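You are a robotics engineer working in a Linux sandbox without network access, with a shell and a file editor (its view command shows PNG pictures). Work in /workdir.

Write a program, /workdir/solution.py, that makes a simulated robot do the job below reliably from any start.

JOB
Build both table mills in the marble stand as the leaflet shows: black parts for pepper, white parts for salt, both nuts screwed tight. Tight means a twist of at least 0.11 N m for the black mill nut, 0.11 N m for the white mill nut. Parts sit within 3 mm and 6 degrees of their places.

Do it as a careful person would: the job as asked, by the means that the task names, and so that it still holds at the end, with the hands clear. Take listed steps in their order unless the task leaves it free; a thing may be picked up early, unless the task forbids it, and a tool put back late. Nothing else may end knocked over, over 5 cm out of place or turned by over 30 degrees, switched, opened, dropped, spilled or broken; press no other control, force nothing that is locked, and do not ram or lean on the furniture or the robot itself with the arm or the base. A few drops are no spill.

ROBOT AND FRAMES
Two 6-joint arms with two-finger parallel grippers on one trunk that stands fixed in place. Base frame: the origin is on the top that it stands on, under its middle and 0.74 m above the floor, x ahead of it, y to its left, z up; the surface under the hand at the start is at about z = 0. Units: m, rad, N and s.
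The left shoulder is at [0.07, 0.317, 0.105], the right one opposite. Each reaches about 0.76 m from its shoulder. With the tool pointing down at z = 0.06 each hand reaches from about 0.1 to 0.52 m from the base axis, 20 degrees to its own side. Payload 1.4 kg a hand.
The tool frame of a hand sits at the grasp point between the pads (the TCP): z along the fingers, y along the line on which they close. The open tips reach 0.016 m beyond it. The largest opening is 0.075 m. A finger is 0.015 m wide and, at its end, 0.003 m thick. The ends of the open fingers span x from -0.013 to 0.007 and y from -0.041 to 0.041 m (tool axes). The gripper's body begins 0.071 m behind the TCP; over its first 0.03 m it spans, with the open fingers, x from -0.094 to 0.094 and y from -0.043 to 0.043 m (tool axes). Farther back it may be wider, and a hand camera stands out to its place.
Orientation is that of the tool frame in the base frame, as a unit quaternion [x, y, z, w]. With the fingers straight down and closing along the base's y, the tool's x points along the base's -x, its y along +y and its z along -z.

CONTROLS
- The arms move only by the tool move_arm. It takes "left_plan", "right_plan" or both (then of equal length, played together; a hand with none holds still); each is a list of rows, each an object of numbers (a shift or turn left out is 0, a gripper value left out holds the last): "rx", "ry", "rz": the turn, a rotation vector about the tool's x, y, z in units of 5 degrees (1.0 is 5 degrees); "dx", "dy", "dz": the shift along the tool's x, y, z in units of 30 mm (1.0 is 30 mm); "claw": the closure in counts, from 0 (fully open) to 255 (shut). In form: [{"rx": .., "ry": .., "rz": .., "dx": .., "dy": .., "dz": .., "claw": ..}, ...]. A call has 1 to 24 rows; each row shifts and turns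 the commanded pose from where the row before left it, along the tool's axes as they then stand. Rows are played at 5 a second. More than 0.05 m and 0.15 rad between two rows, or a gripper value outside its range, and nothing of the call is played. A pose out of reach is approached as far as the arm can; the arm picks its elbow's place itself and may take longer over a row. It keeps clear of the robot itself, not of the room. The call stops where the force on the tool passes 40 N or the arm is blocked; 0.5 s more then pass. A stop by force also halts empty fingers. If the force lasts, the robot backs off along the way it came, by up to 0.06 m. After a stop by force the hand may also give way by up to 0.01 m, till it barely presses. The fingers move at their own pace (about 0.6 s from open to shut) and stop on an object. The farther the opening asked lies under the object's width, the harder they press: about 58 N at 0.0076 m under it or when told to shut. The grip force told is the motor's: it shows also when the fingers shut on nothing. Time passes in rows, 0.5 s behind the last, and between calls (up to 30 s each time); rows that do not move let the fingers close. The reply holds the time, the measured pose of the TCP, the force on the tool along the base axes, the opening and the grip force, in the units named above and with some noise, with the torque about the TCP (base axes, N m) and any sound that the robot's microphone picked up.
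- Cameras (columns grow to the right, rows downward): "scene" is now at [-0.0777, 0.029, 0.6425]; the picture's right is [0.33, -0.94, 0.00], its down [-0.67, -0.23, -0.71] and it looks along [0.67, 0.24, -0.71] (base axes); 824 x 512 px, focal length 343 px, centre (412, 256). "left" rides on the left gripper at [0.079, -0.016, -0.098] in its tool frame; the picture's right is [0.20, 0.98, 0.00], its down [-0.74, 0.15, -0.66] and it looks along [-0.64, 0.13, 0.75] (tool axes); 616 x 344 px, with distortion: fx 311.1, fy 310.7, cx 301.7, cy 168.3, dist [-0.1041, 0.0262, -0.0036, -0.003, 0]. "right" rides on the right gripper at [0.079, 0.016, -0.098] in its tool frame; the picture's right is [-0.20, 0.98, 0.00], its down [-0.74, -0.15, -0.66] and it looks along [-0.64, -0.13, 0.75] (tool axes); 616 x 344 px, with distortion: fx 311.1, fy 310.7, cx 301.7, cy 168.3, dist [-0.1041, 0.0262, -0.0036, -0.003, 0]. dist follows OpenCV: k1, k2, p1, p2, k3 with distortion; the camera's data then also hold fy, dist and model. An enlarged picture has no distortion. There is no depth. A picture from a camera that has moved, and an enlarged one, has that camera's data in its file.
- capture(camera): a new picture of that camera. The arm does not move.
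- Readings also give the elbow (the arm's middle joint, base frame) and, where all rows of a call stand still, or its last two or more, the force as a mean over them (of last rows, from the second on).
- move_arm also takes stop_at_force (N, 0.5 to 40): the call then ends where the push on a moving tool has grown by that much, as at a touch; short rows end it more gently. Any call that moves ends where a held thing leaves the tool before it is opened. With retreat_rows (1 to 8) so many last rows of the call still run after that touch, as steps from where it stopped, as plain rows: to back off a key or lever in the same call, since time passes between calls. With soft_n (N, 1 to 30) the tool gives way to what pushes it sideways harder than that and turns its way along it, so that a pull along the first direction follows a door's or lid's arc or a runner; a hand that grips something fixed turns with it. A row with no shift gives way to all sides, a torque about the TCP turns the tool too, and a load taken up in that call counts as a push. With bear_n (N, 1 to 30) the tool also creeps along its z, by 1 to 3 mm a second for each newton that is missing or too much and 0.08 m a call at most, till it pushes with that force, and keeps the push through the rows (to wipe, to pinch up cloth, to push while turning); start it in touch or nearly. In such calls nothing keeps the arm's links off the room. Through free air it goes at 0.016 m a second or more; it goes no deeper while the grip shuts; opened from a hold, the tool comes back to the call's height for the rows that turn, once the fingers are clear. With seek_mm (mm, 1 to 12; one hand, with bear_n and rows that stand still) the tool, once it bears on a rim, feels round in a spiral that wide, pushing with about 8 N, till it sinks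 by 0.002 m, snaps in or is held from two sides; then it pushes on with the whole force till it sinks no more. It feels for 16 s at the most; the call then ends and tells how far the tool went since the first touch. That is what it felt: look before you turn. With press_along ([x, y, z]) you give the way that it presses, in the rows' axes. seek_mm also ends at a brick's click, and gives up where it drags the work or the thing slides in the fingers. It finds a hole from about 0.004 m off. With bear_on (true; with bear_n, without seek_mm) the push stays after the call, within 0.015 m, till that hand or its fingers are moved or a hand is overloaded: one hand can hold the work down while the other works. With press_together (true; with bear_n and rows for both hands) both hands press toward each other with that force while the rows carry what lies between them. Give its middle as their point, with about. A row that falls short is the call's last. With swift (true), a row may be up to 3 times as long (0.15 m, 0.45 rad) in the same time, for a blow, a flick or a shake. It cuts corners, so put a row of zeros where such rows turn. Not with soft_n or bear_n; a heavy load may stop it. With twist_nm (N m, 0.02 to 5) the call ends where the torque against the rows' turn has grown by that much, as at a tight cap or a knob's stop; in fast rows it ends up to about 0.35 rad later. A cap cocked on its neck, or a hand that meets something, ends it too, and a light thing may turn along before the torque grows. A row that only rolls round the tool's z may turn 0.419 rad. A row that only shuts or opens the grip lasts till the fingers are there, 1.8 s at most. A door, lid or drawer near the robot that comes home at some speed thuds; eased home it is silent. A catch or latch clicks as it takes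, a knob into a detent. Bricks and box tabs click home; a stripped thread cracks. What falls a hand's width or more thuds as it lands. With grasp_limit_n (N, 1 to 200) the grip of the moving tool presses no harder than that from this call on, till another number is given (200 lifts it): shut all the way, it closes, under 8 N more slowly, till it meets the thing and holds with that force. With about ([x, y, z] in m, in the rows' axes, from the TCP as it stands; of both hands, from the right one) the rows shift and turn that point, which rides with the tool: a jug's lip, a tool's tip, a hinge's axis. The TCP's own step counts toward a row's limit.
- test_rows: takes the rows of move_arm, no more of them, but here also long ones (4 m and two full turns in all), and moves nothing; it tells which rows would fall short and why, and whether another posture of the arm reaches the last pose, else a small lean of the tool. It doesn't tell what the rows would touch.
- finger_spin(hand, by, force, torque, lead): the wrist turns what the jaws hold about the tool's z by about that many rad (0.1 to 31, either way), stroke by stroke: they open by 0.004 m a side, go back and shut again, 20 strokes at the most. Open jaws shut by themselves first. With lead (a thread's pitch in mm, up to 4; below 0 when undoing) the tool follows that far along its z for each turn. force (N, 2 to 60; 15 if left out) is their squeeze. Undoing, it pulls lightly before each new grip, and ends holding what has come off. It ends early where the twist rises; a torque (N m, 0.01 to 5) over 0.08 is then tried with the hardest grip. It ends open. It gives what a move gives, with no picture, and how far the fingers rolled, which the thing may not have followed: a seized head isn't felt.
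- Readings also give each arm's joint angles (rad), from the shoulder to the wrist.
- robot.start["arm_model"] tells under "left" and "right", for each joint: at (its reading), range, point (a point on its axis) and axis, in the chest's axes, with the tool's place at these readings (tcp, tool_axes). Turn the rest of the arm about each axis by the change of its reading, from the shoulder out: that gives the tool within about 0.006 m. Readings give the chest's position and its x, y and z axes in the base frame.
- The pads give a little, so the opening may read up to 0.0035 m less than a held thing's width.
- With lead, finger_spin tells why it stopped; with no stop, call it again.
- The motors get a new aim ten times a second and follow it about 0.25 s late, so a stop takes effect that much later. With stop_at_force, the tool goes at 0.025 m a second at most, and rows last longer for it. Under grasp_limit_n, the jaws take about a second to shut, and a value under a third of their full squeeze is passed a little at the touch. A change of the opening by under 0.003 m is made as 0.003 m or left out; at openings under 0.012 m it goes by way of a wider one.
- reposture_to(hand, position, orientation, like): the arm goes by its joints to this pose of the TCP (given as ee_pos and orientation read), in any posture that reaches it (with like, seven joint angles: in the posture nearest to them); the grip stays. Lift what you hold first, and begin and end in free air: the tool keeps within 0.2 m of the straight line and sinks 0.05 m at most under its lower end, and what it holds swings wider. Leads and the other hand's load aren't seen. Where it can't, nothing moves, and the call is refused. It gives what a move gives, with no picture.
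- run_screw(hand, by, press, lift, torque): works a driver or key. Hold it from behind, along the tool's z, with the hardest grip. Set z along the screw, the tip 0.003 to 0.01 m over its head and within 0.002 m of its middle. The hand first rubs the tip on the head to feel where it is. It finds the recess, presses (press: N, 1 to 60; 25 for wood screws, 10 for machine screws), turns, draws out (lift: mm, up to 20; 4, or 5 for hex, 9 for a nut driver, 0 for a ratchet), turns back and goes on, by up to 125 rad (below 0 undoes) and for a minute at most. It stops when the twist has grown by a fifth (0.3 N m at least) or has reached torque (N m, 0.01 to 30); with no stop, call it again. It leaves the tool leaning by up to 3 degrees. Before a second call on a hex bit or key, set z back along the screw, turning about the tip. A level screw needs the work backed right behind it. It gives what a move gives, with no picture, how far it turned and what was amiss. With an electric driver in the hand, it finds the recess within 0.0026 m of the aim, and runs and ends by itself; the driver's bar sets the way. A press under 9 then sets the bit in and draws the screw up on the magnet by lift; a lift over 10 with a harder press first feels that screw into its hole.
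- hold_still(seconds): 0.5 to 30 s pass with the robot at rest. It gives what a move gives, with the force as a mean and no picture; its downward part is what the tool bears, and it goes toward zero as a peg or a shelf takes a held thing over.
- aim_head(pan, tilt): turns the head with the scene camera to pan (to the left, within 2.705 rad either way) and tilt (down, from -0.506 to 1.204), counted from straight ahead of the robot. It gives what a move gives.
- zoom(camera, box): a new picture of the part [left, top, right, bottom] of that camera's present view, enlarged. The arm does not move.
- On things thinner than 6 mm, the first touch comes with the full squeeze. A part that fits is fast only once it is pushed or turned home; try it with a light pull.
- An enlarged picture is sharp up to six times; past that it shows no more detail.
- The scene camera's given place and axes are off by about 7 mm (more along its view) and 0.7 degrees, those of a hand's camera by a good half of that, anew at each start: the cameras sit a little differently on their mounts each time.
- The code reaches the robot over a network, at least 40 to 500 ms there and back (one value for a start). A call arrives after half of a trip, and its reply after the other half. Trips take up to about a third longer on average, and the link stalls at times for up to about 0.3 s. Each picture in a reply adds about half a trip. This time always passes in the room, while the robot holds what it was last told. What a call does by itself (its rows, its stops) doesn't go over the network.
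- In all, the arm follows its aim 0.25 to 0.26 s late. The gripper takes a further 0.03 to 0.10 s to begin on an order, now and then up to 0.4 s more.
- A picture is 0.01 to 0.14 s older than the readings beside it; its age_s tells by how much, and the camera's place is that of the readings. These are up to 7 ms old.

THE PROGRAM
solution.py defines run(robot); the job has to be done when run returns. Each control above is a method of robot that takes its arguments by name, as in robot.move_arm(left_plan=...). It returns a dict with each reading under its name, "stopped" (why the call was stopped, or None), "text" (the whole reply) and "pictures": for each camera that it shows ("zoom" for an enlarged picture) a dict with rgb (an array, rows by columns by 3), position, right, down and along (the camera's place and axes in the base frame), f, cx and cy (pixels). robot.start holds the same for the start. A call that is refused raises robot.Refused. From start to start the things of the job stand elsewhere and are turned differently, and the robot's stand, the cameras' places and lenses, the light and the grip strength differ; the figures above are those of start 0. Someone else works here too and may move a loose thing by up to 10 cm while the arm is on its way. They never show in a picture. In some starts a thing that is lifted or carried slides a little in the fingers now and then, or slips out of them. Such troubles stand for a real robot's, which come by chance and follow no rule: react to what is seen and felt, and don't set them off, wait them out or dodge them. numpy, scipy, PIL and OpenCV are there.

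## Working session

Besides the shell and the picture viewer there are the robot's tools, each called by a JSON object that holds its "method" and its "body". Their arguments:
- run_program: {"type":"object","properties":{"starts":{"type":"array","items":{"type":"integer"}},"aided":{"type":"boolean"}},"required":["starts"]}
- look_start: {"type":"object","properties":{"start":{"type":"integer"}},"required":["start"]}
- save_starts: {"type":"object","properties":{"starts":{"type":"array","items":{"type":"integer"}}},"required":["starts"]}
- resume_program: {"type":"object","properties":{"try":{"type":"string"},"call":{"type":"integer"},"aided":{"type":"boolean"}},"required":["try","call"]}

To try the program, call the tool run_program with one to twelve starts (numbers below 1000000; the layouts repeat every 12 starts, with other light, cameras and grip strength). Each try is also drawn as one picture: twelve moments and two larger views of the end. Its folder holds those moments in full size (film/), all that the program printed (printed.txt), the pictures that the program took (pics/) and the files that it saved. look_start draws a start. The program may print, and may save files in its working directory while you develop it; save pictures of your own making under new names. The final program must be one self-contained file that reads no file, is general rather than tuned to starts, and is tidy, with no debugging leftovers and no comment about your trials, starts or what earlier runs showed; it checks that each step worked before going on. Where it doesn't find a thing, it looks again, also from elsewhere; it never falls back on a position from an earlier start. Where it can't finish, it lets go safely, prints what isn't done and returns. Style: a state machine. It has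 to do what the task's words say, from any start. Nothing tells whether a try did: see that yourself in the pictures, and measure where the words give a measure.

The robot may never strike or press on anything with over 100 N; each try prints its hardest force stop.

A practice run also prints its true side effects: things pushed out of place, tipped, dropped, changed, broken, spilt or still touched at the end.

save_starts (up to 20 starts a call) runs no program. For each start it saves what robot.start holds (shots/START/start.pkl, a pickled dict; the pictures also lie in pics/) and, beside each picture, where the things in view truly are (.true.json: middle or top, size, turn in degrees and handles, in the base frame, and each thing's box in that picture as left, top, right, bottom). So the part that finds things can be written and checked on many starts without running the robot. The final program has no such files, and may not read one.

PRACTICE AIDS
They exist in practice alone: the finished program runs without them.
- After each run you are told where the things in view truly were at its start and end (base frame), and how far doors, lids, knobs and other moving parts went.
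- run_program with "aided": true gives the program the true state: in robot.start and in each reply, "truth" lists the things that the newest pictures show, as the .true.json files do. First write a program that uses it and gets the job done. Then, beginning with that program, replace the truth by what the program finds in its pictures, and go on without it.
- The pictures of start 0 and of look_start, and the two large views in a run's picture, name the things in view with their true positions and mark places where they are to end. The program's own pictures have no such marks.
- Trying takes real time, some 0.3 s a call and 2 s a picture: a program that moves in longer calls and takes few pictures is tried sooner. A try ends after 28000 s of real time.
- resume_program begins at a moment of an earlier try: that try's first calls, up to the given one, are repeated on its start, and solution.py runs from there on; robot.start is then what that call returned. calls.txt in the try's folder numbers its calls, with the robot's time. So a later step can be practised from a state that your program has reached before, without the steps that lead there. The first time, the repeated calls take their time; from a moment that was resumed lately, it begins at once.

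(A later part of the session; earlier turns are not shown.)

```bash
cd /workdir/dev; cat p5_survey.py
```

```text
# ---------------------------------------------------------------------------------- the survey

class TopView(View):
    """A camera's whole view, laid flat on the table in cells of 1 mm, and what in it is not wood."""

    FAR, LEFT, ROWS, COLUMNS = 0.85, 0.85, 950, 1560

    def __init__(self, camera, tiles):
        size = camera.whole.size
        views = [camera.enlarge((vec(i, j) + 0.5) * size / tiles, tiles) for i in range(tiles) for j in range(tiles)]
        eye = views[0].eye
        super().__init__(dict(rgb=np.zeros((self.ROWS, self.COLUMNS, 3)), position=eye, f=eye[2] / MM,
                              right=(0, -1, 0), down=(-1, 0, 0), along=-UP,
                              cx=(self.LEFT - eye[1]) / MM, cy=(self.FAR - eye[0]) / MM))
        self.x, self.y = self.FAR - (np.arange(self.ROWS) + 0.5) * MM, self.LEFT - (np.arange(self.COLUMNS) + 0.5) * MM
        self.seen = np.zeros((self.ROWS, self.COLUMNS), bool)
        cells = np.stack(np.broadcast_arrays(self.x[:, None], self.y, 0.0), axis=-1).astype(np.float32)
        for view in views:
            pixels = view.project(cells).astype(np.float32)
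            inside = view.holds(pixels, -1.5)
            self.rgb[inside] = cv2.remap(view.rgb, pixels, None, cv2.INTER_LINEAR, borderMode=cv2.BORDER_REPLICATE)[inside]
            self.seen |= inside
        self.tell_from_wood()

    def tell_from_wood(self):
        smooth = cv2.GaussianBlur(self.rgb, (0, 0), 0.9) + 1.0
        few = smooth[::4, ::4][self.seen[::4, ::4] & (self.x[::4, None] < 0.6) & (np.abs(self.y[::4]) < 0.6)]
        warmth = few[:, 0] / few[:, 2]
        warm = few[(warmth > np.percentile(warmth, 55)) & (norm(few) > np.median(norm(few)))]
        self.wood = unit(np.median(unit(warm), axis=0)).astype(np.float32)
        light = smooth @ self.wood
        tint = norm(smooth - light[..., None] * self.wood) / np.maximum(light, 0.3 * np.median(norm(warm)))
        woody = ((tint < 0.04) & self.seen & (light > 0.3 * np.median(norm(warm))))[::4, ::4].astype(np.float32) + 1e-4
        around = cv2.GaussianBlur(light[::4, ::4] * woody, (0, 0), 6) / cv2.GaussianBlur(woody, (0, 0), 6)
        self.light = light / cv2.resize(around, light.shape[::-1])
        self.green = smooth[..., 1] / smooth[..., 0] / (self.wood[1] / self.wood[0])
        self.red = self.seen & (self.green < 0.6) & (self.light > 0.3)
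        self.foreign = self.seen * np.maximum(np.clip((tint - 0.035) / 0.07, 0, 1), np.clip((0.58 - self.light) / 0.2, 0, 1))

    def speckle(self):
        """How speckled each cell is, as peppercorns and salt are: 0 for wood, about 1 to 3 for those."""
        gx, gy = self.slopes(1.0)
        xx, yy, xy = (cv2.GaussianBlur((a * b).sum(axis=2), (0, 0), 3) for a, b in ((gx, gx), (gy, gy), (gx, gy)))
        least = np.maximum((xx + yy) / 2 - np.hypot((xx - yy) / 2, xy), 1e-6)
        return np.log(np.maximum(least / np.median(least[self.seen & (self.foreign < 0.1)]), 1)) / 2

    def tones(self):
        return np.log(cv2.GaussianBlur(self.rgb, (0, 0), 1.2) + 8)

    def shade(self, points):
        return self.sample(self.rgb, self.project(points)).mean() + 1.0

    def shadow(self, solids, grow=0):
        """The cells that these solids cover."""
        mask = np.zeros(self.seen.shape, np.uint8)
        for shape, pose in solids:
            for corners in pose.point(shape.hulls) - self.eye + 0.005 * UP:
                low, high = corners[corners[:, 2] < 0][:, None], corners[corners[:, 2] >= 0]
                cut = low + (high - low) * low[..., 2:] / (low[..., 2:] - high[:, 2:])
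                outline = self.project(np.vstack([low[:, 0], cut.reshape(-1, 3)]) + self.eye - 0.005 * UP)
                if len(outline):
                    cv2.fillConvexPoly(mask, cv2.convexHull(np.round(outline).astype(np.int32)), 1)
        return cv2.dilate(mask, disc(grow)) > 0

    def blobs(self, image, sigma):
        """How much each cell is the middle of a bright round spot of about this size."""
        shrink = max(1, int(sigma / 3))
        small = cv2.GaussianBlur(image.astype(np.float32), (0, 0), sigma)[::shrink, ::shrink]
        xx, yy, xy = (cv2.Sobel(small, cv2.CV_32F, *order) / 4 for order in ((2, 0), (0, 2), (1, 1)))
        roundness = -(xx + yy) / 2 - np.hypot((xx - yy) / 2, xy)
        spread = np.float32([[1 / shrink, 0, 0], [0, 1 / shrink, 0]])
        return cv2.warpAffine(roundness, spread, image.shape[::-1], flags=cv2.INTER_LINEAR | cv2.WARP_INVERSE_MAP) * (sigma / shrink) ** 2

    def patches(self, mask, least):
        """The outlines, as points on the table, of the mask's patches of at least this many cells."""
        outlines = cv2.findContours(mask.astype(np.uint8), cv2.RETR_EXTERNAL, cv2.CHAIN_APPROX_NONE)[0]
        return [self.on_plane(outline[:, 0].astype(float)) for outline in outlines if cv2.contourArea(outline) >= least]


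def disc(radius):
    return cv2.getStructuringElement(cv2.MORPH_ELLIPSE, (2 * radius + 1,) * 2)


def opened(mask, kernel):
    return cv2.morphologyEx(mask.astype(np.uint8), cv2.MORPH_OPEN, kernel) > 0


def prism(outline, height, lines=()):
    return Block([(x / MM, y / MM, z) for x, y, *_ in outline for z in (0, height / MM)], lines), ORIGIN


def find_room(top):
    """The wall on the left, the wall ahead and the leaflets that lean before it."""
    x = np.arange(0.15, 0.6, 0.004)
    ys, slopes = np.arange(0.38, 0.84, MM), np.linspace(-0.04, 0.04, 9)
    lines = np.stack(np.broadcast_arrays(x, ys[:, None, None] + slopes[:, None] * (x - 0.35), 0.0), axis=-1)
    light = np.log(cv2.GaussianBlur(top.rgb.sum(axis=2), (0, 0), 1.5) + 10)
    inner, outer = (top.project(lines + (0, side * 0.004, 0)) for side in (-1, 1))
    step = np.median((top.sample(light, inner) - top.sample(light, outer)) * top.sample(np.float32(top.seen), outer), axis=-1)
    foot = lines[np.unravel_index(np.argmax(step), step.shape)]
    left, feet = (foot[:, 1].min(), [(foot[[0, -1]] / MM, 0.5)]) if step.max() > 0.1 else (top.LEFT, [])
    between = (top.y < left - 0.05) & (top.y > -0.4)
    walled = (top.foreign[:, between] > 0.4).mean(axis=1) > 0.9
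    ahead = top.x[walled & (top.x > 0.4)].min(initial=top.FAR)
    room = [prism([(x, y) for x in (-0.4, 1.2) for y in (left, 1.4)], 1.0, feet),
            prism([(x, y) for x in (ahead - 0.02, 1.4) for y in (-1.4, 1.4)], 1.0)]
    paper = (top.foreign > 0.4) & (top.x[:, None] < ahead) & (top.x[:, None] > 0.3) & (top.y < left)
    paper = opened(cv2.morphologyEx(paper.astype(np.uint8), cv2.MORPH_CLOSE, disc(2)), np.ones((140, 75), np.uint8))
    for outline in top.patches(paper, 0):
        if outline[:, 0].max() > ahead - 0.01:
            room.append(leaflet_on(outline))
    return room


def leaflet_on(outline):
    """A leaning leaflet whose foot is the longest straight stretch on the near side of this outline."""
    near = outline[outline[:, 0] < outline[:, 0].max() - 0.1]
    feet = [(np.round((near[:, 0] - slope * near[:, 1]) / 0.004), slope) for slope in np.linspace(-0.15, 0.15, 31)]
    rank, slope = max(feet, key=lambda foot: np.unique(foot[0], return_counts=True)[1].max())
    values, counts = np.unique(rank, return_counts=True)
    foot = values[np.argmax(counts)] * 0.004
    ys = near[np.abs(near[:, 0] - slope * near[:, 1] - foot) < 0.012, 1]
    ends = (ys.min() - (0.3 if ys.min() < -0.5 else 0.0), ys.max())
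    corners = [(foot + slope * y + back, y, z) for y in ends for back, z in ((0, 0), (0.15, 0.265), (0.2, 0.265), (0.2, 0))]
    return Block(np.array(corners) / MM, [(np.array(corners[::4]) / MM, 0.5)]), ORIGIN


def find_stand(top, world, arms):
    """Finds the marble stand, and which of its wells has the white label."""
    marble = opened((top.green > 1.2) & (top.light > 0.35) & top.seen & ~top.shadow(world.FEET + world.TURRETS + world.room + arms), disc(4))
    guesses = [world.stand] if world.stand else []
    for outline in top.patches(cv2.morphologyEx(marble.astype(np.uint8), cv2.MORPH_CLOSE, disc(8)), 5000):
        middle, sides, angle = cv2.minAreaRect(np.float32(outline[:, :2]))
        middle = at_height(top.on_plane(top.project(at_height(middle, 0)), 0.8 * STAND.height), 0)
        guesses += [Pose(middle, rot(UP * np.radians(angle + 90 * (sides[0] < sides[1]) + turn))) for turn in (0, 180)]
    letters, bare = (np.stack(grid(np.linspace(-0.024, 0.024, 48), ys, [0.0]), axis=1)
                     for ys in (np.linspace(-0.005, 0.005, 10), np.linspace(0.010, 0.013, 3)))
    built = [mill for mill in world.mills if mill.parts]
    found = []
    for guess in guesses:
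        mills = [(mill.shape, Pose(guess.point(world.stand.local(mill.well)))) for mill in built]
        fit = Fit(top, STAND, guess, vec(0.008, 0.008, 0.0003), vec(0.002, 0.002, 0.06), mills + arms).run()
        ink = [np.log(top.shade(fit.pose.point(label + letters)) / top.shade(fit.pose.point(label + bare))) for label in LABELS]
        if guess.R[:, 0] @ world.stand.R[:, 0] > 0 if built else min(ink) < -0.05 and max(ink) > 0.1:
            found.append((fit.score, fit.pose, ink))
    score, pose, ink = max(found, key=lambda entry: entry[0], default=(0.0, None, None))
    if score < 0.5:
        raise Trouble("the marble stand and its labels are not in sight")
    wells = [world.stand.local(mill.well) for mill in world.mills] if built else [WELLS[i] for i in np.argsort(ink)]
    world.stand = Pose(at_height(pose.p, 0), rot(UP * bearing(pose.R[:, 0])))
    for mill, well in zip(world.mills, wells):
        mill.well = world.stand.point(well)


def find_board(top, camera, hidden):
    """The pose of the wooden parts board, known by its row of pegs; None if there is none."""
    spots = np.clip(top.blobs(np.clip(1 - top.light, 0, 0.5), 2.5), 0, 0.08) * ~hidden
    spots = cv2.dilate(spots, disc(2))[::2, ::2]
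    rows = []
    for angle in np.arange(0, np.pi, 0.035):
        shifts = [top.project(level(angle) * peg[0] + UP * 0.014) - top.project(UP * 0.014) for peg in PEGS]
        total = sum(np.roll(spots, np.round(-shift[::-1] / 2).astype(int), axis=(0, 1)) for shift in shifts)
        rows.append((total.max(), angle, np.unravel_index(total.argmax(), total.shape)))
    for _, angle, (row, column) in sorted(rows, reverse=True)[:3]:
        guess = Pose(at_height(top.on_plane(vec(column, row) * 2, 0.014), 0), rot(UP * angle))
        view = camera.look(guess.point(BOARD.corners), 0.02)
        fit = Fit(view, BOARD, guess, vec(0.004, 0.004, 0.001), vec(0.003, 0.003, 0.04)).run()
        if fit.score > 0.5:
            return fit.pose
    return None


def colour_of(fit, likely=()):
    """A black face that mirrors the light is nearly as pale as a white one in shade; then the one `likely` colour holds."""
    paleness = fit.paleness()
    return likely[0] if len(likely) == 1 and 0.85 < paleness < 1.4 else COLOURS[int(paleness > 1.1)]


def stances(kind, lying):
    """The axes that a part may have on the table, each with the height of its middle; for fallen jars see Filling."""
    shape = SHAPES[kind]
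    if lying:
        angles = [] if kind == "jar" else np.arange(0, np.pi * (2 - shape.reversible), np.pi / 6)
        return [(level(angle), shape.radius) for angle in angles]
    return [(axis, shape.height / 2) for axis in ([UP] if shape.reversible or kind == "jar" else [UP, -UP])]


class Spot:
    """A round patch in a top view that may be a part."""

    KINDS = {19: ("jar", "crown"), 9: ("ring", "cone", "nut"), 4: ("spring",)}      # by the patch's size in cells

    def __init__(self, top, cell, size, floor, promise):
        self.top, self.cell, self.size, self.floor, self.promise = top, cell, size, floor, promise
        self.index, self.view, self.offers = (int(cell[1]), int(cell[0])), None, []

    @property
    def best(self):
        return max(self.offers, key=lambda thing: thing.score)

    def guesses(self, kind, lying):
        shape = SHAPES[kind]
        marks = {"jar": (0.092, 0.045), "crown": (0.05, 0.025)}.get(kind, (0.6 * shape.height,))
        for (axis, height), mark in itertools.product(stances(kind, lying), marks):
            point = self.top.on_plane(self.cell, self.floor + height + axis[2] * (mark - shape.height / 2))
            yield Pose.along(point - axis * mark, axis)

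    def try_out(self, survey, kinds, lying):
        """Fits these kinds of part here."""
        camera, screens, slack = survey.camera, survey.screens, survey.slack
        reach = {4: 0.025, 9: 0.04, 19: 0.1}[self.size]
        for kind in set(kinds) & set(self.KINDS[self.size]):
            self.view = self.view or camera.look(self.top.on_plane(self.cell, self.floor + 0.5 * reach), reach)
            for guess in self.guesses(kind, lying):
                tilt = vec(0.05, 0.05, 0.2) if lying else slack
                spread = lopsided(guess.p - self.view.eye, 0.001 + 0.2 * slack, 0.002 + 0.0006 * self.size)
                fit = Fit(self.view, SHAPES[kind], guess, spread, tilt, screens)
                self.offers.append(survey.vetted(self.judge(kind, fit.run(1 if lying else 2), survey.colours(kind))))

    def judge(self, kind, fit, colours):
        """Weighs a fit by its edges and by whether the part's body differs from the wood."""
        back = [fit.pose.on_axis(t * fit.shape.height) + UP * fit.shape.radius / 2 for t in np.linspace(0.1, 0.9, 9)]
        mirrors = kind in STEEL and fit.pose.axis[2] < 0.7      # a steel face that is not turned up looks like the wood
        fill = self.top.sample(self.top.foreign, self.top.project(back if mirrors else fit.skin())).mean() / (0.25 if kind in STEEL else 0.55)
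        thing = Thing(kind, colour_of(fit, colours), fit.pose, fit.score * min(1.0, fill) * min(1.0, fit.share / 0.6))
        axis = unit(fit.pose.axis * (vec(1, 1, 0) if thing.lying else UP))
        middle = self.top.on_plane(self.top.project(thing.middle), self.floor + thing.rest_height)
        thing.pose = Pose.along(middle - axis * thing.shape.height / 2, axis)
        thing.score -= 0.0 if thing.upright else 0.05
        return thing


class Filling(Spot):
    """A speckled patch in a top view that may be the filling of a jar."""

    SHIFTS = np.stack(grid(*[np.arange(-36.0, 37.0, 3.0)] * 2), axis=1)

    def __init__(self, top, cell, floor, speckle):
        super().__init__(top, cell, 19, floor, 1.6)
        self.speckle = np.minimum(speckle / np.median(top.sample(speckle, cell + self.SHIFTS / 4)), 1)

    def laid(self, angle, pitch):
        """How well the filling of a jar with this axis covers the patch, at best, and that jar's pose."""
        top, axis = self.top, level(angle) * np.cos(pitch) + UP * np.sin(pitch)
        centre = top.on_plane(self.cell, self.floor + 0.028 + 0.04 * abs(pitch))
        side = unit(np.cross(axis, top.eye - centre))
        arc = [0.023 * (np.cross(side, axis) * np.cos(t) + side * np.sin(t)) for t in (-0.8, 0, 0.8)]
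        lengths = np.linspace(-0.034, 0.034, 6)
        inside = [axis * z + point for z in lengths for point in arc]
        outside = [axis * z + side * way for z in lengths for way in (-0.034, 0.034)] + [point - axis * 0.055 for point in arc] * 2
        inside, outside = (top.sample(self.speckle, top.project(centre + points) + self.SHIFTS[:, None]) for points in (inside, outside))
        match = inside.mean(axis=1) - 0.6 * outside.mean(axis=1)
        return match.max(), Pose.along(top.on_plane(self.cell + self.SHIFTS[match.argmax()], centre[2]) - axis * 0.045, axis)

    def try_out(self, survey, kinds, lying):
        """Fits a jar that stands, lies level or is propped up at either end."""
        view = survey.camera.look(self.top.on_plane(self.cell, self.floor + 0.045), 0.12)
        guesses = [(0.6, Pose(self.top.on_plane(self.cell, self.floor + z) - UP * z), 0.013) for z in (0.04, 0.065, 0.09)]
        for pitch in (0.0, 0.3, -0.3):
            laid = sorted((self.laid(angle, pitch) for angle in np.arange(0, 2 * np.pi, np.pi / 36)), key=lambda pair: -pair[0])
            guesses += [(match - 0.3 * abs(pitch), guess, 0.005) for match, guess in laid[:16]]
        for match, guess, doubt in guesses:
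            spread = lopsided(guess.p - view.eye, 0.003 + 0.2 * survey.slack, doubt)
            fit = Fit(view, SHAPES["jar"], guess, spread, 0.08 if guess.axis[2] < 0.7 else survey.slack, survey.screens).run(1)
            score = (fit.score + 0.5 * (match - 0.6)) * min(1.0, fit.share / 0.5)
            thing = Thing("jar", colour_of(fit, survey.colours("jar")), fit.pose, score)
            if thing.upright:
                thing.pose = Pose(self.top.on_plane(self.top.project(thing.middle), self.floor + thing.rest_height) - UP * thing.rest_height)
            self.offers.append(survey.vetted(thing))


class Survey:
    """Finds the loose parts in a camera's top view. `slack` (rad) tells how truly that camera is placed."""

    SURE, LIKELY = 0.72, 0.57

    def __init__(self, camera, top, world, screens, slack, credible):
        self.camera, self.top, self.world, self.slack, self.credible = camera, top, world, slack, credible
        self.screens = world.furniture() + screens
        self.hidden = top.shadow(self.screens) | ~top.seen
        self.other_job = ((ndimage.distance_transform_edt(~opened(top.red, disc(4))) < 10)
                          | (ndimage.distance_transform_edt(~opened(top.red, disc(25))) < 110)) & top.red.any()
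        self.things, self.known = [], []

    def colours(self, kind):
        """The colours in which this kind of part has yet to be found."""
        return [colour for other, colour in less(self.world.wanted(), self.things + self.known) if other == kind]

    def vetted(self, thing):
        thing.score *= not thing.among(self.things + self.known) and self.credible(thing)
        return thing

    def free(self):
        known = [(thing.shape, thing.pose) for thing in self.things] + self.world.pegs()
        return ~(self.hidden | self.top.shadow(known, 2))

    def covers(self, points):
        """Whether a small part at each of these points would have shown in full."""
        unseen = cv2.dilate(np.uint8(~self.free()), disc(18))
        return self.top.sample(np.float32(unseen), self.top.project(points)) < 0.5

    def shows(self, thing):
        """Whether something unexplained lies about where this part was."""
        odd = cv2.dilate(cv2.GaussianBlur(np.float32(self.top.foreign * self.free()), (0, 0), 3), disc(15))
        return self.top.sample(odd, self.top.project(thing.middle[None]))[0] > 0.35

    def spots(self, size):
        """The round patches of this size that have wood around them and that nothing explains yet."""
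        top, free = self.top, self.free()
        odd = top.foreign * free
        crowd = np.float32(top.foreign > 0.3) * (0.5 + 0.5 * np.float32(free))
        roundness = top.blobs(odd, size)
        peaks = (roundness == cv2.dilate(roundness, np.ones((3 * size,) * 2))) & (roundness > (0.05 if size < 9 else 0.11))
        around, spots = np.array(circle(0, 0, 0, 1))[:, :2], []
        for row, column in zip(*np.nonzero(peaks & free & ~self.other_job)):
            cell = vec(column, row)
            filled = np.mean([top.sample(odd, cell + around * size * reach) for reach in (0.4, 0.8, 1.2)])
            alone = 1 - np.mean(top.sample(crowd, cell + around * (2.3 * size + 6)))
            if filled > 0.5 and alone > (0.7 if size < 9 else 0.4) and self.world.within_reach(top.on_plane(cell)):
                spots.append(Spot(top, cell, size, self.world.floor(top.on_plane(cell, 0.015)), alone + filled))
        return sorted(spots, key=lambda spot: -spot.promise)[:16]

    def fillings(self):
        """The broad speckled patches that nothing explains yet."""
        speckle = self.top.speckle()
        broad = cv2.GaussianBlur(cv2.erode(speckle * (self.free() & ~self.other_job), disc(9)), (0, 0), 8)
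        rows, columns = np.nonzero((broad == cv2.dilate(broad, np.ones((81, 81)))) & (broad > 0.4))
        cells = np.c_[columns, rows][np.argsort(-broad[rows, columns])].astype(float)
        return [Filling(self.top, cell, self.world.floor(self.top.on_plane(cell, 0.04)), speckle)
                for cell in cells[self.world.within_reach(self.top.on_plane(cells))][:4]]

    def run(self, wanted, least=LIKELY):
        """Looks for the `wanted` parts: standing ones first, from large to small, then lying ones."""
        doubtful = []
        for size, kinds in Spot.KINDS.items():
            for spot in self.spots(size):
                if any(kind in kinds for kind, _ in less(wanted, self.things)) and self.free()[spot.index]:
                    spot.try_out(self, kinds, False)
                    if spot.best.score > self.SURE:
                        self.things.append(spot.best)
                    else:
                        doubtful.append(spot)
        lacking = [kind for kind, _ in less(wanted, self.things)]
        doubtful = [spot for spot in doubtful + (self.fillings() if "jar" in lacking else []) if self.free()[spot.index]]
        for spot in doubtful:
            spot.try_out(self, lacking, True)
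        offers = [(spot, thing) for spot in doubtful for thing in spot.offers if thing.score > max(least, spot.best.score - 0.08)]
        for spot, thing in sorted(offers, key=lambda offer: -offer[1].score - 0.3 * offer[0].promise):
            needed = (thing.kind, thing.colour) in less(wanted, self.things)
            if needed and norm(thing.middle - self.world.stand.p) < 0.7 and not thing.among(self.things) and self.free()[spot.index]:
                self.things.append(thing)
        return self.things

    def run_on_changes(self, wanted, earlier):
        """Looks again at what differs from `earlier` tones; this shows parts on the stand and against other things."""
        again = copy.copy(self)
        again.top = copy.copy(self.top)
        change = np.clip((norm(self.top.tones() - earlier) - 0.25) / 0.35, 0, 1)
        again.top.foreign = self.top.foreign * change
        tall = [solid for solid in self.screens if solid[0].corners[:, 2].max() > 0.03 and solid not in self.world.room]
        again.hidden = self.top.shadow(tall) | (cv2.GaussianBlur(change, (0, 0), 4) < 0.15)
        again.run(wanted, 0.42)

    def clutter(self, known):
        """Blocks that enclose whatever else is on the table; what is broad may also be tall."""
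        rest = opened((self.top.foreign > 0.5) & self.free() & ~self.top.shadow(self.screens + [(thing.shape, thing.pose) for thing in known], 12), disc(5))
        broad = opened(rest, disc(36))
        return [prism(outline[::3], height) for mask, height in ((rest, 0.035), (broad, 0.21))
                for outline in self.top.patches(mask, 150) if self.world.within_reach(outline).any()]
```

```bash
cd /workdir/dev; cat p6_plan.py p7_scout.py p9_job.py
```

```text
# ---------------------------------------------------------------------------------- planning

PARK = vec(0.0, -0.5, 1.1, 0.97, 0.0, 0.0)      # out of the head camera's sight of the table
TURNS = np.arange(-np.pi, np.pi, np.pi / 18)


def filling(shape):
    """Small balls (x, y, z, radius) just under a part's skin."""
    return np.array([(*point, 3) for r, low, high in shape.drums
                     for z in np.linspace(low + 3, high - 3, int((high - low) / 25) + 2)
                     for point in circle(0, 0, z, r - 3)[:40:5 if r > 7 else 40]]) * MM


class Planner:
    """Judges an arm's postures against solids, and finds ways among them."""

    MARGIN = 0.012

    def __init__(self, arm, solids, opening, chance):
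        self.arm, self.chain, self.solids, self.chance = arm, arm.chain, solids, chance
        self.carried = self.chain.hand_balls(opening)
        self.carried[:, 3] += np.minimum(0.06 * norm(self.carried[:, :3] - TIPS), 0.01)
        if arm.load:
            load = filling(arm.load.shape)
            self.carried = np.vstack([self.carried, np.c_[arm.grip.point(load[:, :3]), load[:, 3]]])

    def room(self, q):
        """For each posture, the least gap to a solid or to the arm itself, and the lowest point's height."""
        centres, radii = self.chain.balls(q, self.carried)
        hand, shoulder = slice(len(self.carried) + 2), centres[..., -1:, :]
        off, upper_arm = centres[..., hand, :] - shoulder, unit(centres[..., -2:-1, :] - shoulder)
        along = np.clip(np.sum(off * upper_arm, axis=-1), 0, Chain.UPPER)
        own = np.minimum(norm(off) - 0.045, norm(off - along[..., None] * upper_arm) - 0.03) - radii[hand]
        gaps = np.minimum(clearance(self.solids, centres[..., :-2, :], radii[:-2]), own.min(axis=-1))
        return gaps, (centres[..., 2] - radii).min(axis=-1)

    def judge(self, p, R, floor=0.0):
        """Takes rows of tool poses. Gives their postures and, by row, the least slack and room."""
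        q, slack = self.chain.solve(p, np.broadcast_to(R, p.shape + (3,)))
        slack = slack.min(axis=1)
        room = np.full(len(p), -1.0)
        if (slack > 0.04).any():
            gaps, lowest = self.room(q[slack > 0.04])
            room[slack > 0.04] = np.where(lowest.min(axis=1) > floor - 0.004, gaps.min(axis=1), -1.0)
        return q, slack, room

    @staticmethod
    def discomfort(slack, room):
        return 3 * np.maximum(0.25 - slack, 0) + np.maximum(vec(0.03, 0.012, 0.002) - room[:, None], 0) @ vec(12, 70, 300)

    def hiding(self, postures, points, eye):
        """For each posture, the share of these points that the arm hides from the eye."""
        centres, radii = self.chain.balls(postures, self.carried)
        return np.array([Balls.cover(row, radii, points, eye).mean() for row in centres])

    def near(self, q):
        """Postures above and behind this one."""
        p, R = self.chain.links(q)[:2]
        shifts = np.array([way * length for way in (UP, -R[:, 2]) for length in (0.03, 0.07, 0.12)])
        moved, slack = self.chain.solve(p + shifts, np.broadcast_to(R, (len(shifts), 3, 3)))
        raised = [q + vec(0, -back, fold, 0, 0, 0) for back in (0.2, 0.45, 0.8) for fold in (0.0, 0.6 * back)]
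        return list(moved[slack > 0]) + raised + [vec(q[0], -0.3, 1.3, 1.2, 0, 0)]

    def passable(self, a, b, ends, margin):
        """Whether the even move from a to b keeps the margin; near the `ends` of the way, less will do."""
        count = int(max(norm(self.chain.links(a)[0] - self.chain.links(b)[0]) / 0.01, np.abs(b - a).max() / 0.03)) + 2
        q = np.linspace(a, b, count)
        p, out = self.chain.links(q)[0], self.chain.outreach(q)
        needed = np.min([gap - 0.002 + 0.25 * norm(p - place) for place, gap in ends], axis=0)
        return out.min() > min(0.04, self.chain.outreach(self.arm.posture) - 0.002) and np.all(np.minimum(*self.room(q)) > np.minimum(needed, margin))

    def route(self, goal):
        """The shortest free way from the arm's posture to this one, over a growing set of stops."""
        stops = [self.arm.posture, goal]
        ends = [(self.chain.links(q)[0], min(gaps[0] for gaps in self.room(q[None]))) for q in stops]
        stops += [np.clip(q, Chain.LOW + 0.05, Chain.HIGH - 0.05) for end in stops for q in self.near(end)]
        for margin in self.MARGIN * vec(1.5, 1.0, 0.7, 0.4):
            q = np.array(stops)
            q = q[(np.minimum(*self.room(q)) > margin / 2) | (np.arange(len(q)) < 2)]
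            p = self.chain.links(q)[0]
            lengths, free = cdist(p, p) + 0.1 * cdist(q, q) + 0.03, set()
            while (before := shortest_path(lengths, indices=1, return_predecessors=True)[1])[0] >= 0:
                way = [0]
                while way[-1] != 1:
                    way.append(before[way[-1]])
                for i, j in zip(way, way[1:]):
                    if (i, j) not in free and not self.passable(q[i], q[j], ends, margin):
                        lengths[i, j] = lengths[j, i] = 0.0
                        break
                    free.add((i, j))
                else:
                    return q[way]
            more = q[self.chance.integers(len(q), size=16)] + self.chance.normal(0, 0.25, (16, 6))
            stops += list(np.clip(more, Chain.LOW + 0.05, Chain.HIGH - 0.05))
        raise Trouble(f"there is no free way for the {self.arm.name} arm")

    def vantage(self, points, screens, leans, partner, shunned):
        """A posture from which the hand's camera sees these points well, or None.

        It looks across, and keeps clear of, the sight of an eye at `partner`, and stays away from the `shunned` places.
        """
        camera = self.arm.camera
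        yaw, lean, distance = grid(TURNS + self.chance.uniform(0, 0.17), leans, (0.21, 0.25, 0.3, 0.36, 0.44))
        R = pointing(yaw, lean)
        sight = R @ camera.sight
        eyes = points.mean(axis=0) - distance[:, None] * sight
        q, slack, room = self.judge((eyes - R @ camera.place)[:, None], R[:, None], floor=0.03)
        good = (room > 0.02) & (slack > 0.1)
        if not good.any():
            return None
        q, across = q[good, 0], unit((points.mean(axis=0) - partner) * vec(1, 1, 0))
        hidden = [np.any([shape.hides(pose, eyes[good], point) for shape, pose in screens], axis=0) for point in points]
        cost = 4 * np.mean(hidden, axis=0) + 3 * self.hiding(q, points, partner) + 2 * (sight[good] @ across) ** 2
        cost += 2.5 * distance[good] + 10 * (0.04 - room[good]) + np.maximum(0.3 - slack[good], 0)
        cost += sum(2 * np.exp(-(norm(eyes[good] - eye) / 0.08) ** 2) for eye in shunned)
        return q[np.argmin(cost)]


class Crew:
    """The arms and the head camera, with what they know of the table."""

    def __init__(self, robot):
        self.link = Link(robot)
        self.left, self.right = self.arms = Arm(self.link, "left", 1), Arm(self.link, "right", -1)
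        self.world, self.head, self.chance = World(), None, np.random.default_rng(0)

    def planner(self, arm, opening=None, without=()):
        other = self.right if arm is self.left else self.left
        return Planner(arm, self.world.solids(without) + [other.body()], arm.opening if opening is None else opening, self.chance)

    def travel(self, arm, posture):
        arm.sweep(self.planner(arm).route(posture))
        goal = Pose(*arm.chain.links(posture)[:2])
        if norm(arm.pose.p - goal.p) > 0.03:
            raise Trouble(f"the {arm.name} arm did not get to where it was sent")
        arm.check_load()

    def park(self, arm):
        if np.abs(arm.posture - PARK).max() > 0.15:
            self.travel(arm, PARK)

    def wake(self):
        """Raises both hands straight off the table, parks them and trues all cameras."""
        for arm in self.arms:
            tips, yaw = arm.pose.point(TIPS), arm.posture[0]
            arm.slide(tips_at(tips + 0.03 * UP, pointing(yaw, 0.15)))
            arm.slide(tips_at(at_height(tips, 0.22) - 0.02 * level(yaw), pointing(yaw, 0.55)))
            arm.camera.true_up()
            arm.sweep([arm.posture, PARK])
            arm.camera.true_up()
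        self.head = HeadCamera(self.link)

# ---------------------------------------------------------------------------------- looking about

def steep(points, eye):
    return unit(eye - points)[..., 2] > 0.67


class Scout:
    """Keeps the world up to date."""

    def __init__(self, crew):
        self.crew, self.world = crew, crew.world
        self.first_tones = self.last_glance = self.blind = self.lost_at = None
        self.mistaken = []      # Things that a close look did not bear out

    def credible(self, thing):
        """Whether a sighting deserves a close look; a clear one gets two."""
        looks = sum(thing.kind == other.kind and norm(thing.middle - other.middle) < 0.015 for other in self.mistaken)
        return looks < (2 if thing.score > 0.62 else 1)

    def survey(self):
        """Looks over the whole table with the head camera."""
        world, head = self.world, self.crew.head
        top = TopView(head, 3)
        arms = [arm.body(0.85) for arm in self.crew.arms]
        world.room = world.room or find_room(top)
        find_stand(top, world, arms)
        survey = Survey(head, top, world, arms, 0.01, self.credible)
        world.board = find_board(top, head, survey.hidden) or world.board
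        screens = survey.screens + [(thing.shape, thing.pose) for thing in world.loose if thing.kind == "jar"]
        wanted = less(world.wanted(), [arm.load for arm in self.crew.arms if arm.load])
        kept = [thing for thing in world.loose if (thing.kind, thing.colour) in wanted and thing.hidden(screens, top.eye)]
        found = survey.run(less(wanted, kept))
        for thing in world.loose:
            if thing not in kept and (thing.kind, thing.colour) in less(wanted, found + kept) and survey.shows(thing):
                kept.append(thing)
        survey.known = kept
        if self.first_tones is None:
            self.first_tones = top.tones()
        elif less(wanted, found + kept):
            survey.run_on_changes(less(wanted, kept), self.first_tones)
        same = {new: old for new in found for old in world.loose if old.tries and norm(new.middle - old.middle) < 0.012}
        world.loose = [same.get(thing, thing) for thing in found] + [thing for thing in kept if not thing.among(found)]
        world.clutter = survey.clutter(kept)
        cells = np.stack(grid(np.arange(0, 0.7, 0.015), np.arange(-0.5, 0.8, 0.015), [0.008]), axis=1)
        cells = cells[world.within_reach(cells) & (clearance(world.furniture() + [world.MAST], cells[:, None], 0.0) > 0.004)]
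        odd = (clearance(world.clutter, cells[:, None], 0.0) < 0) & (top.sample(np.float32(survey.other_job), top.project(cells)) < 0.5)
        self.blind = cells[odd | ~survey.covers(cells)]
        self.last_glance = self.glance()

    def glance(self):
        arms = [arm.body(1.2) for arm in self.crew.arms]
        return TopView(self.crew.head, 1), arms, list(self.world.loose)

    def unchanged(self):
        """Whether a glance shows the table as it was, but for what the arms did since."""
        (before, arms_before, things), (now, arms, _) = self.last_glance, self.glance()
        taken = [(thing.shape, thing.pose) for thing in things if thing not in self.world.loose]
        mills = [(drum(36, 165), Pose(mill.well)) for mill in self.world.mills]
        expected = now.shadow(arms_before + arms + taken + mills + self.world.room, 14)
        changed = opened(np.abs(now.foreign - before.foreign) > 0.5, disc(3)) & ~expected
        self.last_glance = now, arms, list(self.world.loose)
        return not changed.any()

    def outlook(self, arm, worth):
        """The posture from which a hand's camera looks steeply down on the most of the blind cells, and their worth."""
        planner = self.crew.planner(arm, WIDEST)
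        q = self.crew.chance.uniform((-1.9, -0.8, 0.7, 0.5, -1.1, -1.95), (1.9, 1.1, 2.2, 1.45, 1.1, 1.95), (6000, 6))
        p, R = arm.chain.links(q)[:2]
        eyes = p + R @ arm.camera.place
        fit = ((R @ arm.camera.sight)[:, 2] < -0.7) & (eyes[:, 2] > 0.2) & (eyes[:, 2] < 0.45)
        fit[fit] = (np.minimum(*planner.room(q[fit])) > 0.03) & (arm.chain.outreach(q[fit]) > 0.065)
        q, p, R, eyes = q[fit], p[fit], R[fit], eyes[fit]
        framed = arm.camera.frames((self.blind - p[:, None]) @ R) & steep(self.blind, eyes[:, None])
        views = []
        for i in np.argsort(-(framed @ worth))[:30]:
            cells = self.blind[framed[i]]
            hidden = np.any([shape.hides(pose, cells, eyes[i]) for shape, pose in self.world.furniture()], axis=0)
            views.append((worth[framed[i]] @ ~hidden, q[i], arm))
        return max(views, key=lambda view: view[0])

    def search(self):
        """Looks with a hand's camera at what no camera has seen yet, first near where a part was lost; tells whether any such is left."""
        crew, world = self.crew, self.world
        if not len(self.blind):
            return False
        worth = np.exp(-(norm(self.blind - world.stand.p) / 0.45) ** 2)
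        worth += 10 * np.exp(-(norm((self.blind - self.lost_at)[:, :2]) / 0.12) ** 2) if self.lost_at is not None else 0
        gain, posture, arm = max((self.outlook(arm, worth) for arm in crew.arms), key=lambda view: view[0])
        if gain < 0.8:
            return False
        arm.open(WIDEST)
        crew.travel(arm, posture)
        screens = crew.left.screens(arm.camera) + crew.right.screens(arm.camera)
        camera = arm.camera.with_bearings(world.landmarks(), screens)
        top, rough = TopView(camera, 2), camera.error is ORIGIN
        screens = [(shape, camera.error.inverse() * pose) for shape, pose in screens]
        survey = Survey(camera, top, world, screens, 0.06 if rough else 0.025, self.credible)
        survey.known = world.loose
        for thing in survey.run(less(world.wanted(), world.loose)):
            thing.rough = rough
            world.loose.append(thing)
            world.clutter = [(shape, pose) for shape, pose in world.clutter if shape.gap(pose, thing.middle) > 0.005]
        looked_at = arm.camera.frames(arm.pose.local(self.blind)) & (crew.chance.random(len(self.blind)) < 0.5)
        self.blind = self.blind[~(steep(self.blind, top.eye) & (survey.covers(self.blind) | looked_at))]
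        return True

# ---------------------------------------------------------------------------------- the job

class Job:
    """The state machine: each state is a method that does its work and returns the next state."""

    MOST_TROUBLES = 24      # on one step

    def __init__(self, robot):
        self.crew = Crew(robot)
        self.world = self.crew.world
        self.scout, self.picker, self.fitter = Scout(self.crew), Picker(self.crew), Fitter(self.crew)
        self.mill = self.grasp = self.gauge = None      # what is being worked on, and how
        self.troubles = 0

    def run(self):
        state = self.wake
        while state and self.troubles <= self.MOST_TROUBLES:
            self.picker.whim = 0.3 * max(self.troubles - 2, 0)
            try:
                state = state()
            except Trouble as trouble:
                print(f"{state.__name__}: {trouble}")
                self.troubles += 1
                state = self.recover
        if state:
            self.give_up()

    def wake(self):
        self.crew.wake()
        return self.survey

    def survey(self):
        for arm in self.crew.arms:
            if not arm.load:
                self.crew.park(arm)
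        self.scout.survey()
        return self.deliver if any(arm.load for arm in self.crew.arms) else self.choose

    def choose(self):
        """Takes the leaflet's steps in their order, each for both mills."""
        for arm in self.crew.arms:
            self.crew.park(arm)
        if not self.scout.unchanged():
            return self.survey
        mills = sorted(self.world.mills, key=lambda mill: -mill.well[1])
        for self.mill in mills:
            if not self.mill.checked:
                return self.check
            if not self.mill.needs() and not self.mill.tight:
                return self.screw
        if not self.world.wanted():
            return self.inspect
        most = max(len(mill.needs()) for mill in mills)
        for self.mill in (mill for mill in mills if len(mill.needs()) == most):
            things = [thing for thing in self.world.loose if (thing.kind, thing.colour) == self.mill.needs()[0]]
            if things:
                self.grasp, self.scout.lost_at = self.picker.choose(things, self.mill), things[0].middle
                if self.grasp is None:
                    self.world.loose = [thing for thing in self.world.loose if thing not in things]
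                    raise Trouble(f"neither hand can get at the {things[0]}")
                return self.pick
        return self.search

    def search(self):
        while not any(str(thing) == "{1} {0}".format(*self.mill.needs()[0]) for thing in self.world.loose):
            if not self.scout.search():
                self.scout.mistaken.clear()
                self.troubles += 3
                raise Trouble("a {1} {0} is nowhere to be seen".format(*self.mill.needs()[0]))
        return self.choose

    def pick(self):
        thing = self.grasp.thing
        self.scout.lost_at = thing.middle
        try:
            if self.grasp.stroke is not None:
                self.troubles += 1
                self.picker.shove(self.grasp)
                return self.survey
            if self.picker.pick(self.grasp):
                return self.deliver
        except Gone:
            self.world.loose.remove(thing)
            self.scout.mistaken.append(thing)
            raise
        self.troubles += 1
        return self.choose

    def deliver(self):
        """Fits the part in; or, if this hand cannot do so as it holds it, stands it up for the left hand."""
        arm = next(arm for arm in self.crew.arms if arm.load)
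        thing = arm.load
        berth = self.fitter.berth(self.mill, thing.kind, arm.grip) if arm is self.crew.left and thing.tries < 2 else None
        if berth is None:
            self.troubles += 1
            self.picker.put_down(arm)
            return self.survey
        thing.tries += 1
        self.gauge = self.fitter.approach(self.mill, thing.kind, berth)
        return self.fit_in

    def fit_in(self):
        self.fitter.fit_in(self.gauge)
        return self.check

    def check(self):
        """Looks whether the part that went into the mill last sits right."""
        mill, kind = self.mill, self.mill.parts[-1]
        self.gauge = self.gauge or self.fitter.approach(mill, kind, self.fitter.hover(mill, kind, HOLDS[kind]))
        try:
            if not self.fitter.seated(self.gauge):
                return self.regrip
        except Gone:
            mill.remove()
            raise
        print(f"the {kind} of the {mill} is in place")
        mill.checked, self.gauge, self.troubles = True, None, 0
        self.crew.park(self.crew.right)
        return self.screw if kind == "nut" else self.choose

    def regrip(self):
        """Takes hold of a part that sits wrongly on its mill, to fit it in again."""
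        gauge, arm = self.gauge, self.crew.left
        print(f"the {gauge.kind} of the {self.mill} does not sit right")
        self.troubles += 2
        pose = gauge.frame * gauge.place
        grip = tips_at(pose.on_axis(HOLDS[gauge.kind]), arm.pose.R).inverse() * pose
        self.picker.close_in(arm, Thing(gauge.kind, self.mill.colour, pose), pose, grip, [(gauge.base, gauge.frame)])
        self.mill.remove()
        self.fitter.lift(gauge, 0.007)
        return self.fit_in

    def screw(self):
        self.fitter.screw(self.mill)
        print(f"the nut of the {self.mill} is tight")
        self.troubles = 0
        return self.choose

    def inspect(self):
        for mill in self.world.mills:
            view = self.crew.head.look(mill.well + mill.shape.corners, 0.02)
            fit = Fit(view, mill.shape, Pose(mill.well), 0.005, 0.05, screens=[(STAND, self.world.stand)]).run()
            if fit.score < 0.4 or angle_between(fit.pose.axis, UP) > 0.1:
                print(f"not done: the {mill} does not seem to stand straight in its well")
        print("both mills are built")

    def free_hand(self, arm):
        """Draws a hand out of where it was working; a part that it lost over a mill may have fallen into place."""
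        tips = arm.pose.point(TIPS)
        over = next((mill for mill in self.world.mills if mill.well is not None and norm((tips - mill.well)[:2]) < 0.03), None)
        if arm.load and not (arm.holding() and (arm.load.kind, arm.load.colour) in self.mill.needs()):
            if over is self.mill and (arm.load.kind, arm.load.colour) in over.needs():
                over.add(arm.load.kind)
            arm.let_go()
        if arm.load and over:
            rise = over.well[2] + HOVERS[arm.load.kind] - (arm.pose * arm.grip).p[2]
            arm.slide(arm.pose.shifted(UP * max(rise, 0.0)), step=0.006)
        elif not arm.load and (over or tips[2] < 0.1):
            arm.slide(arm.pose.shifted(-arm.pose.axis * 0.05), step=0.008)

    def recover(self):
        self.gauge = None
        for arm in self.crew.arms:
            self.free_hand(arm)
        return self.survey

    def give_up(self):
        for arm in self.crew.arms:
            for step in (self.free_hand, self.picker.put_down, self.crew.park):
                try:
                    if arm.load or step != self.picker.put_down:
                        step(arm)
                except Trouble as trouble:
                    print(trouble)
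        for mill in self.world.mills:
            if not mill.tight:
                lacking = ", ".join(kind for kind, _ in mill.needs())
                print(f"not done: the {mill} lacks its {lacking}" if lacking else f"not done: the nut of the {mill} is not tight")


def run(robot):
    Job(robot).run()
```

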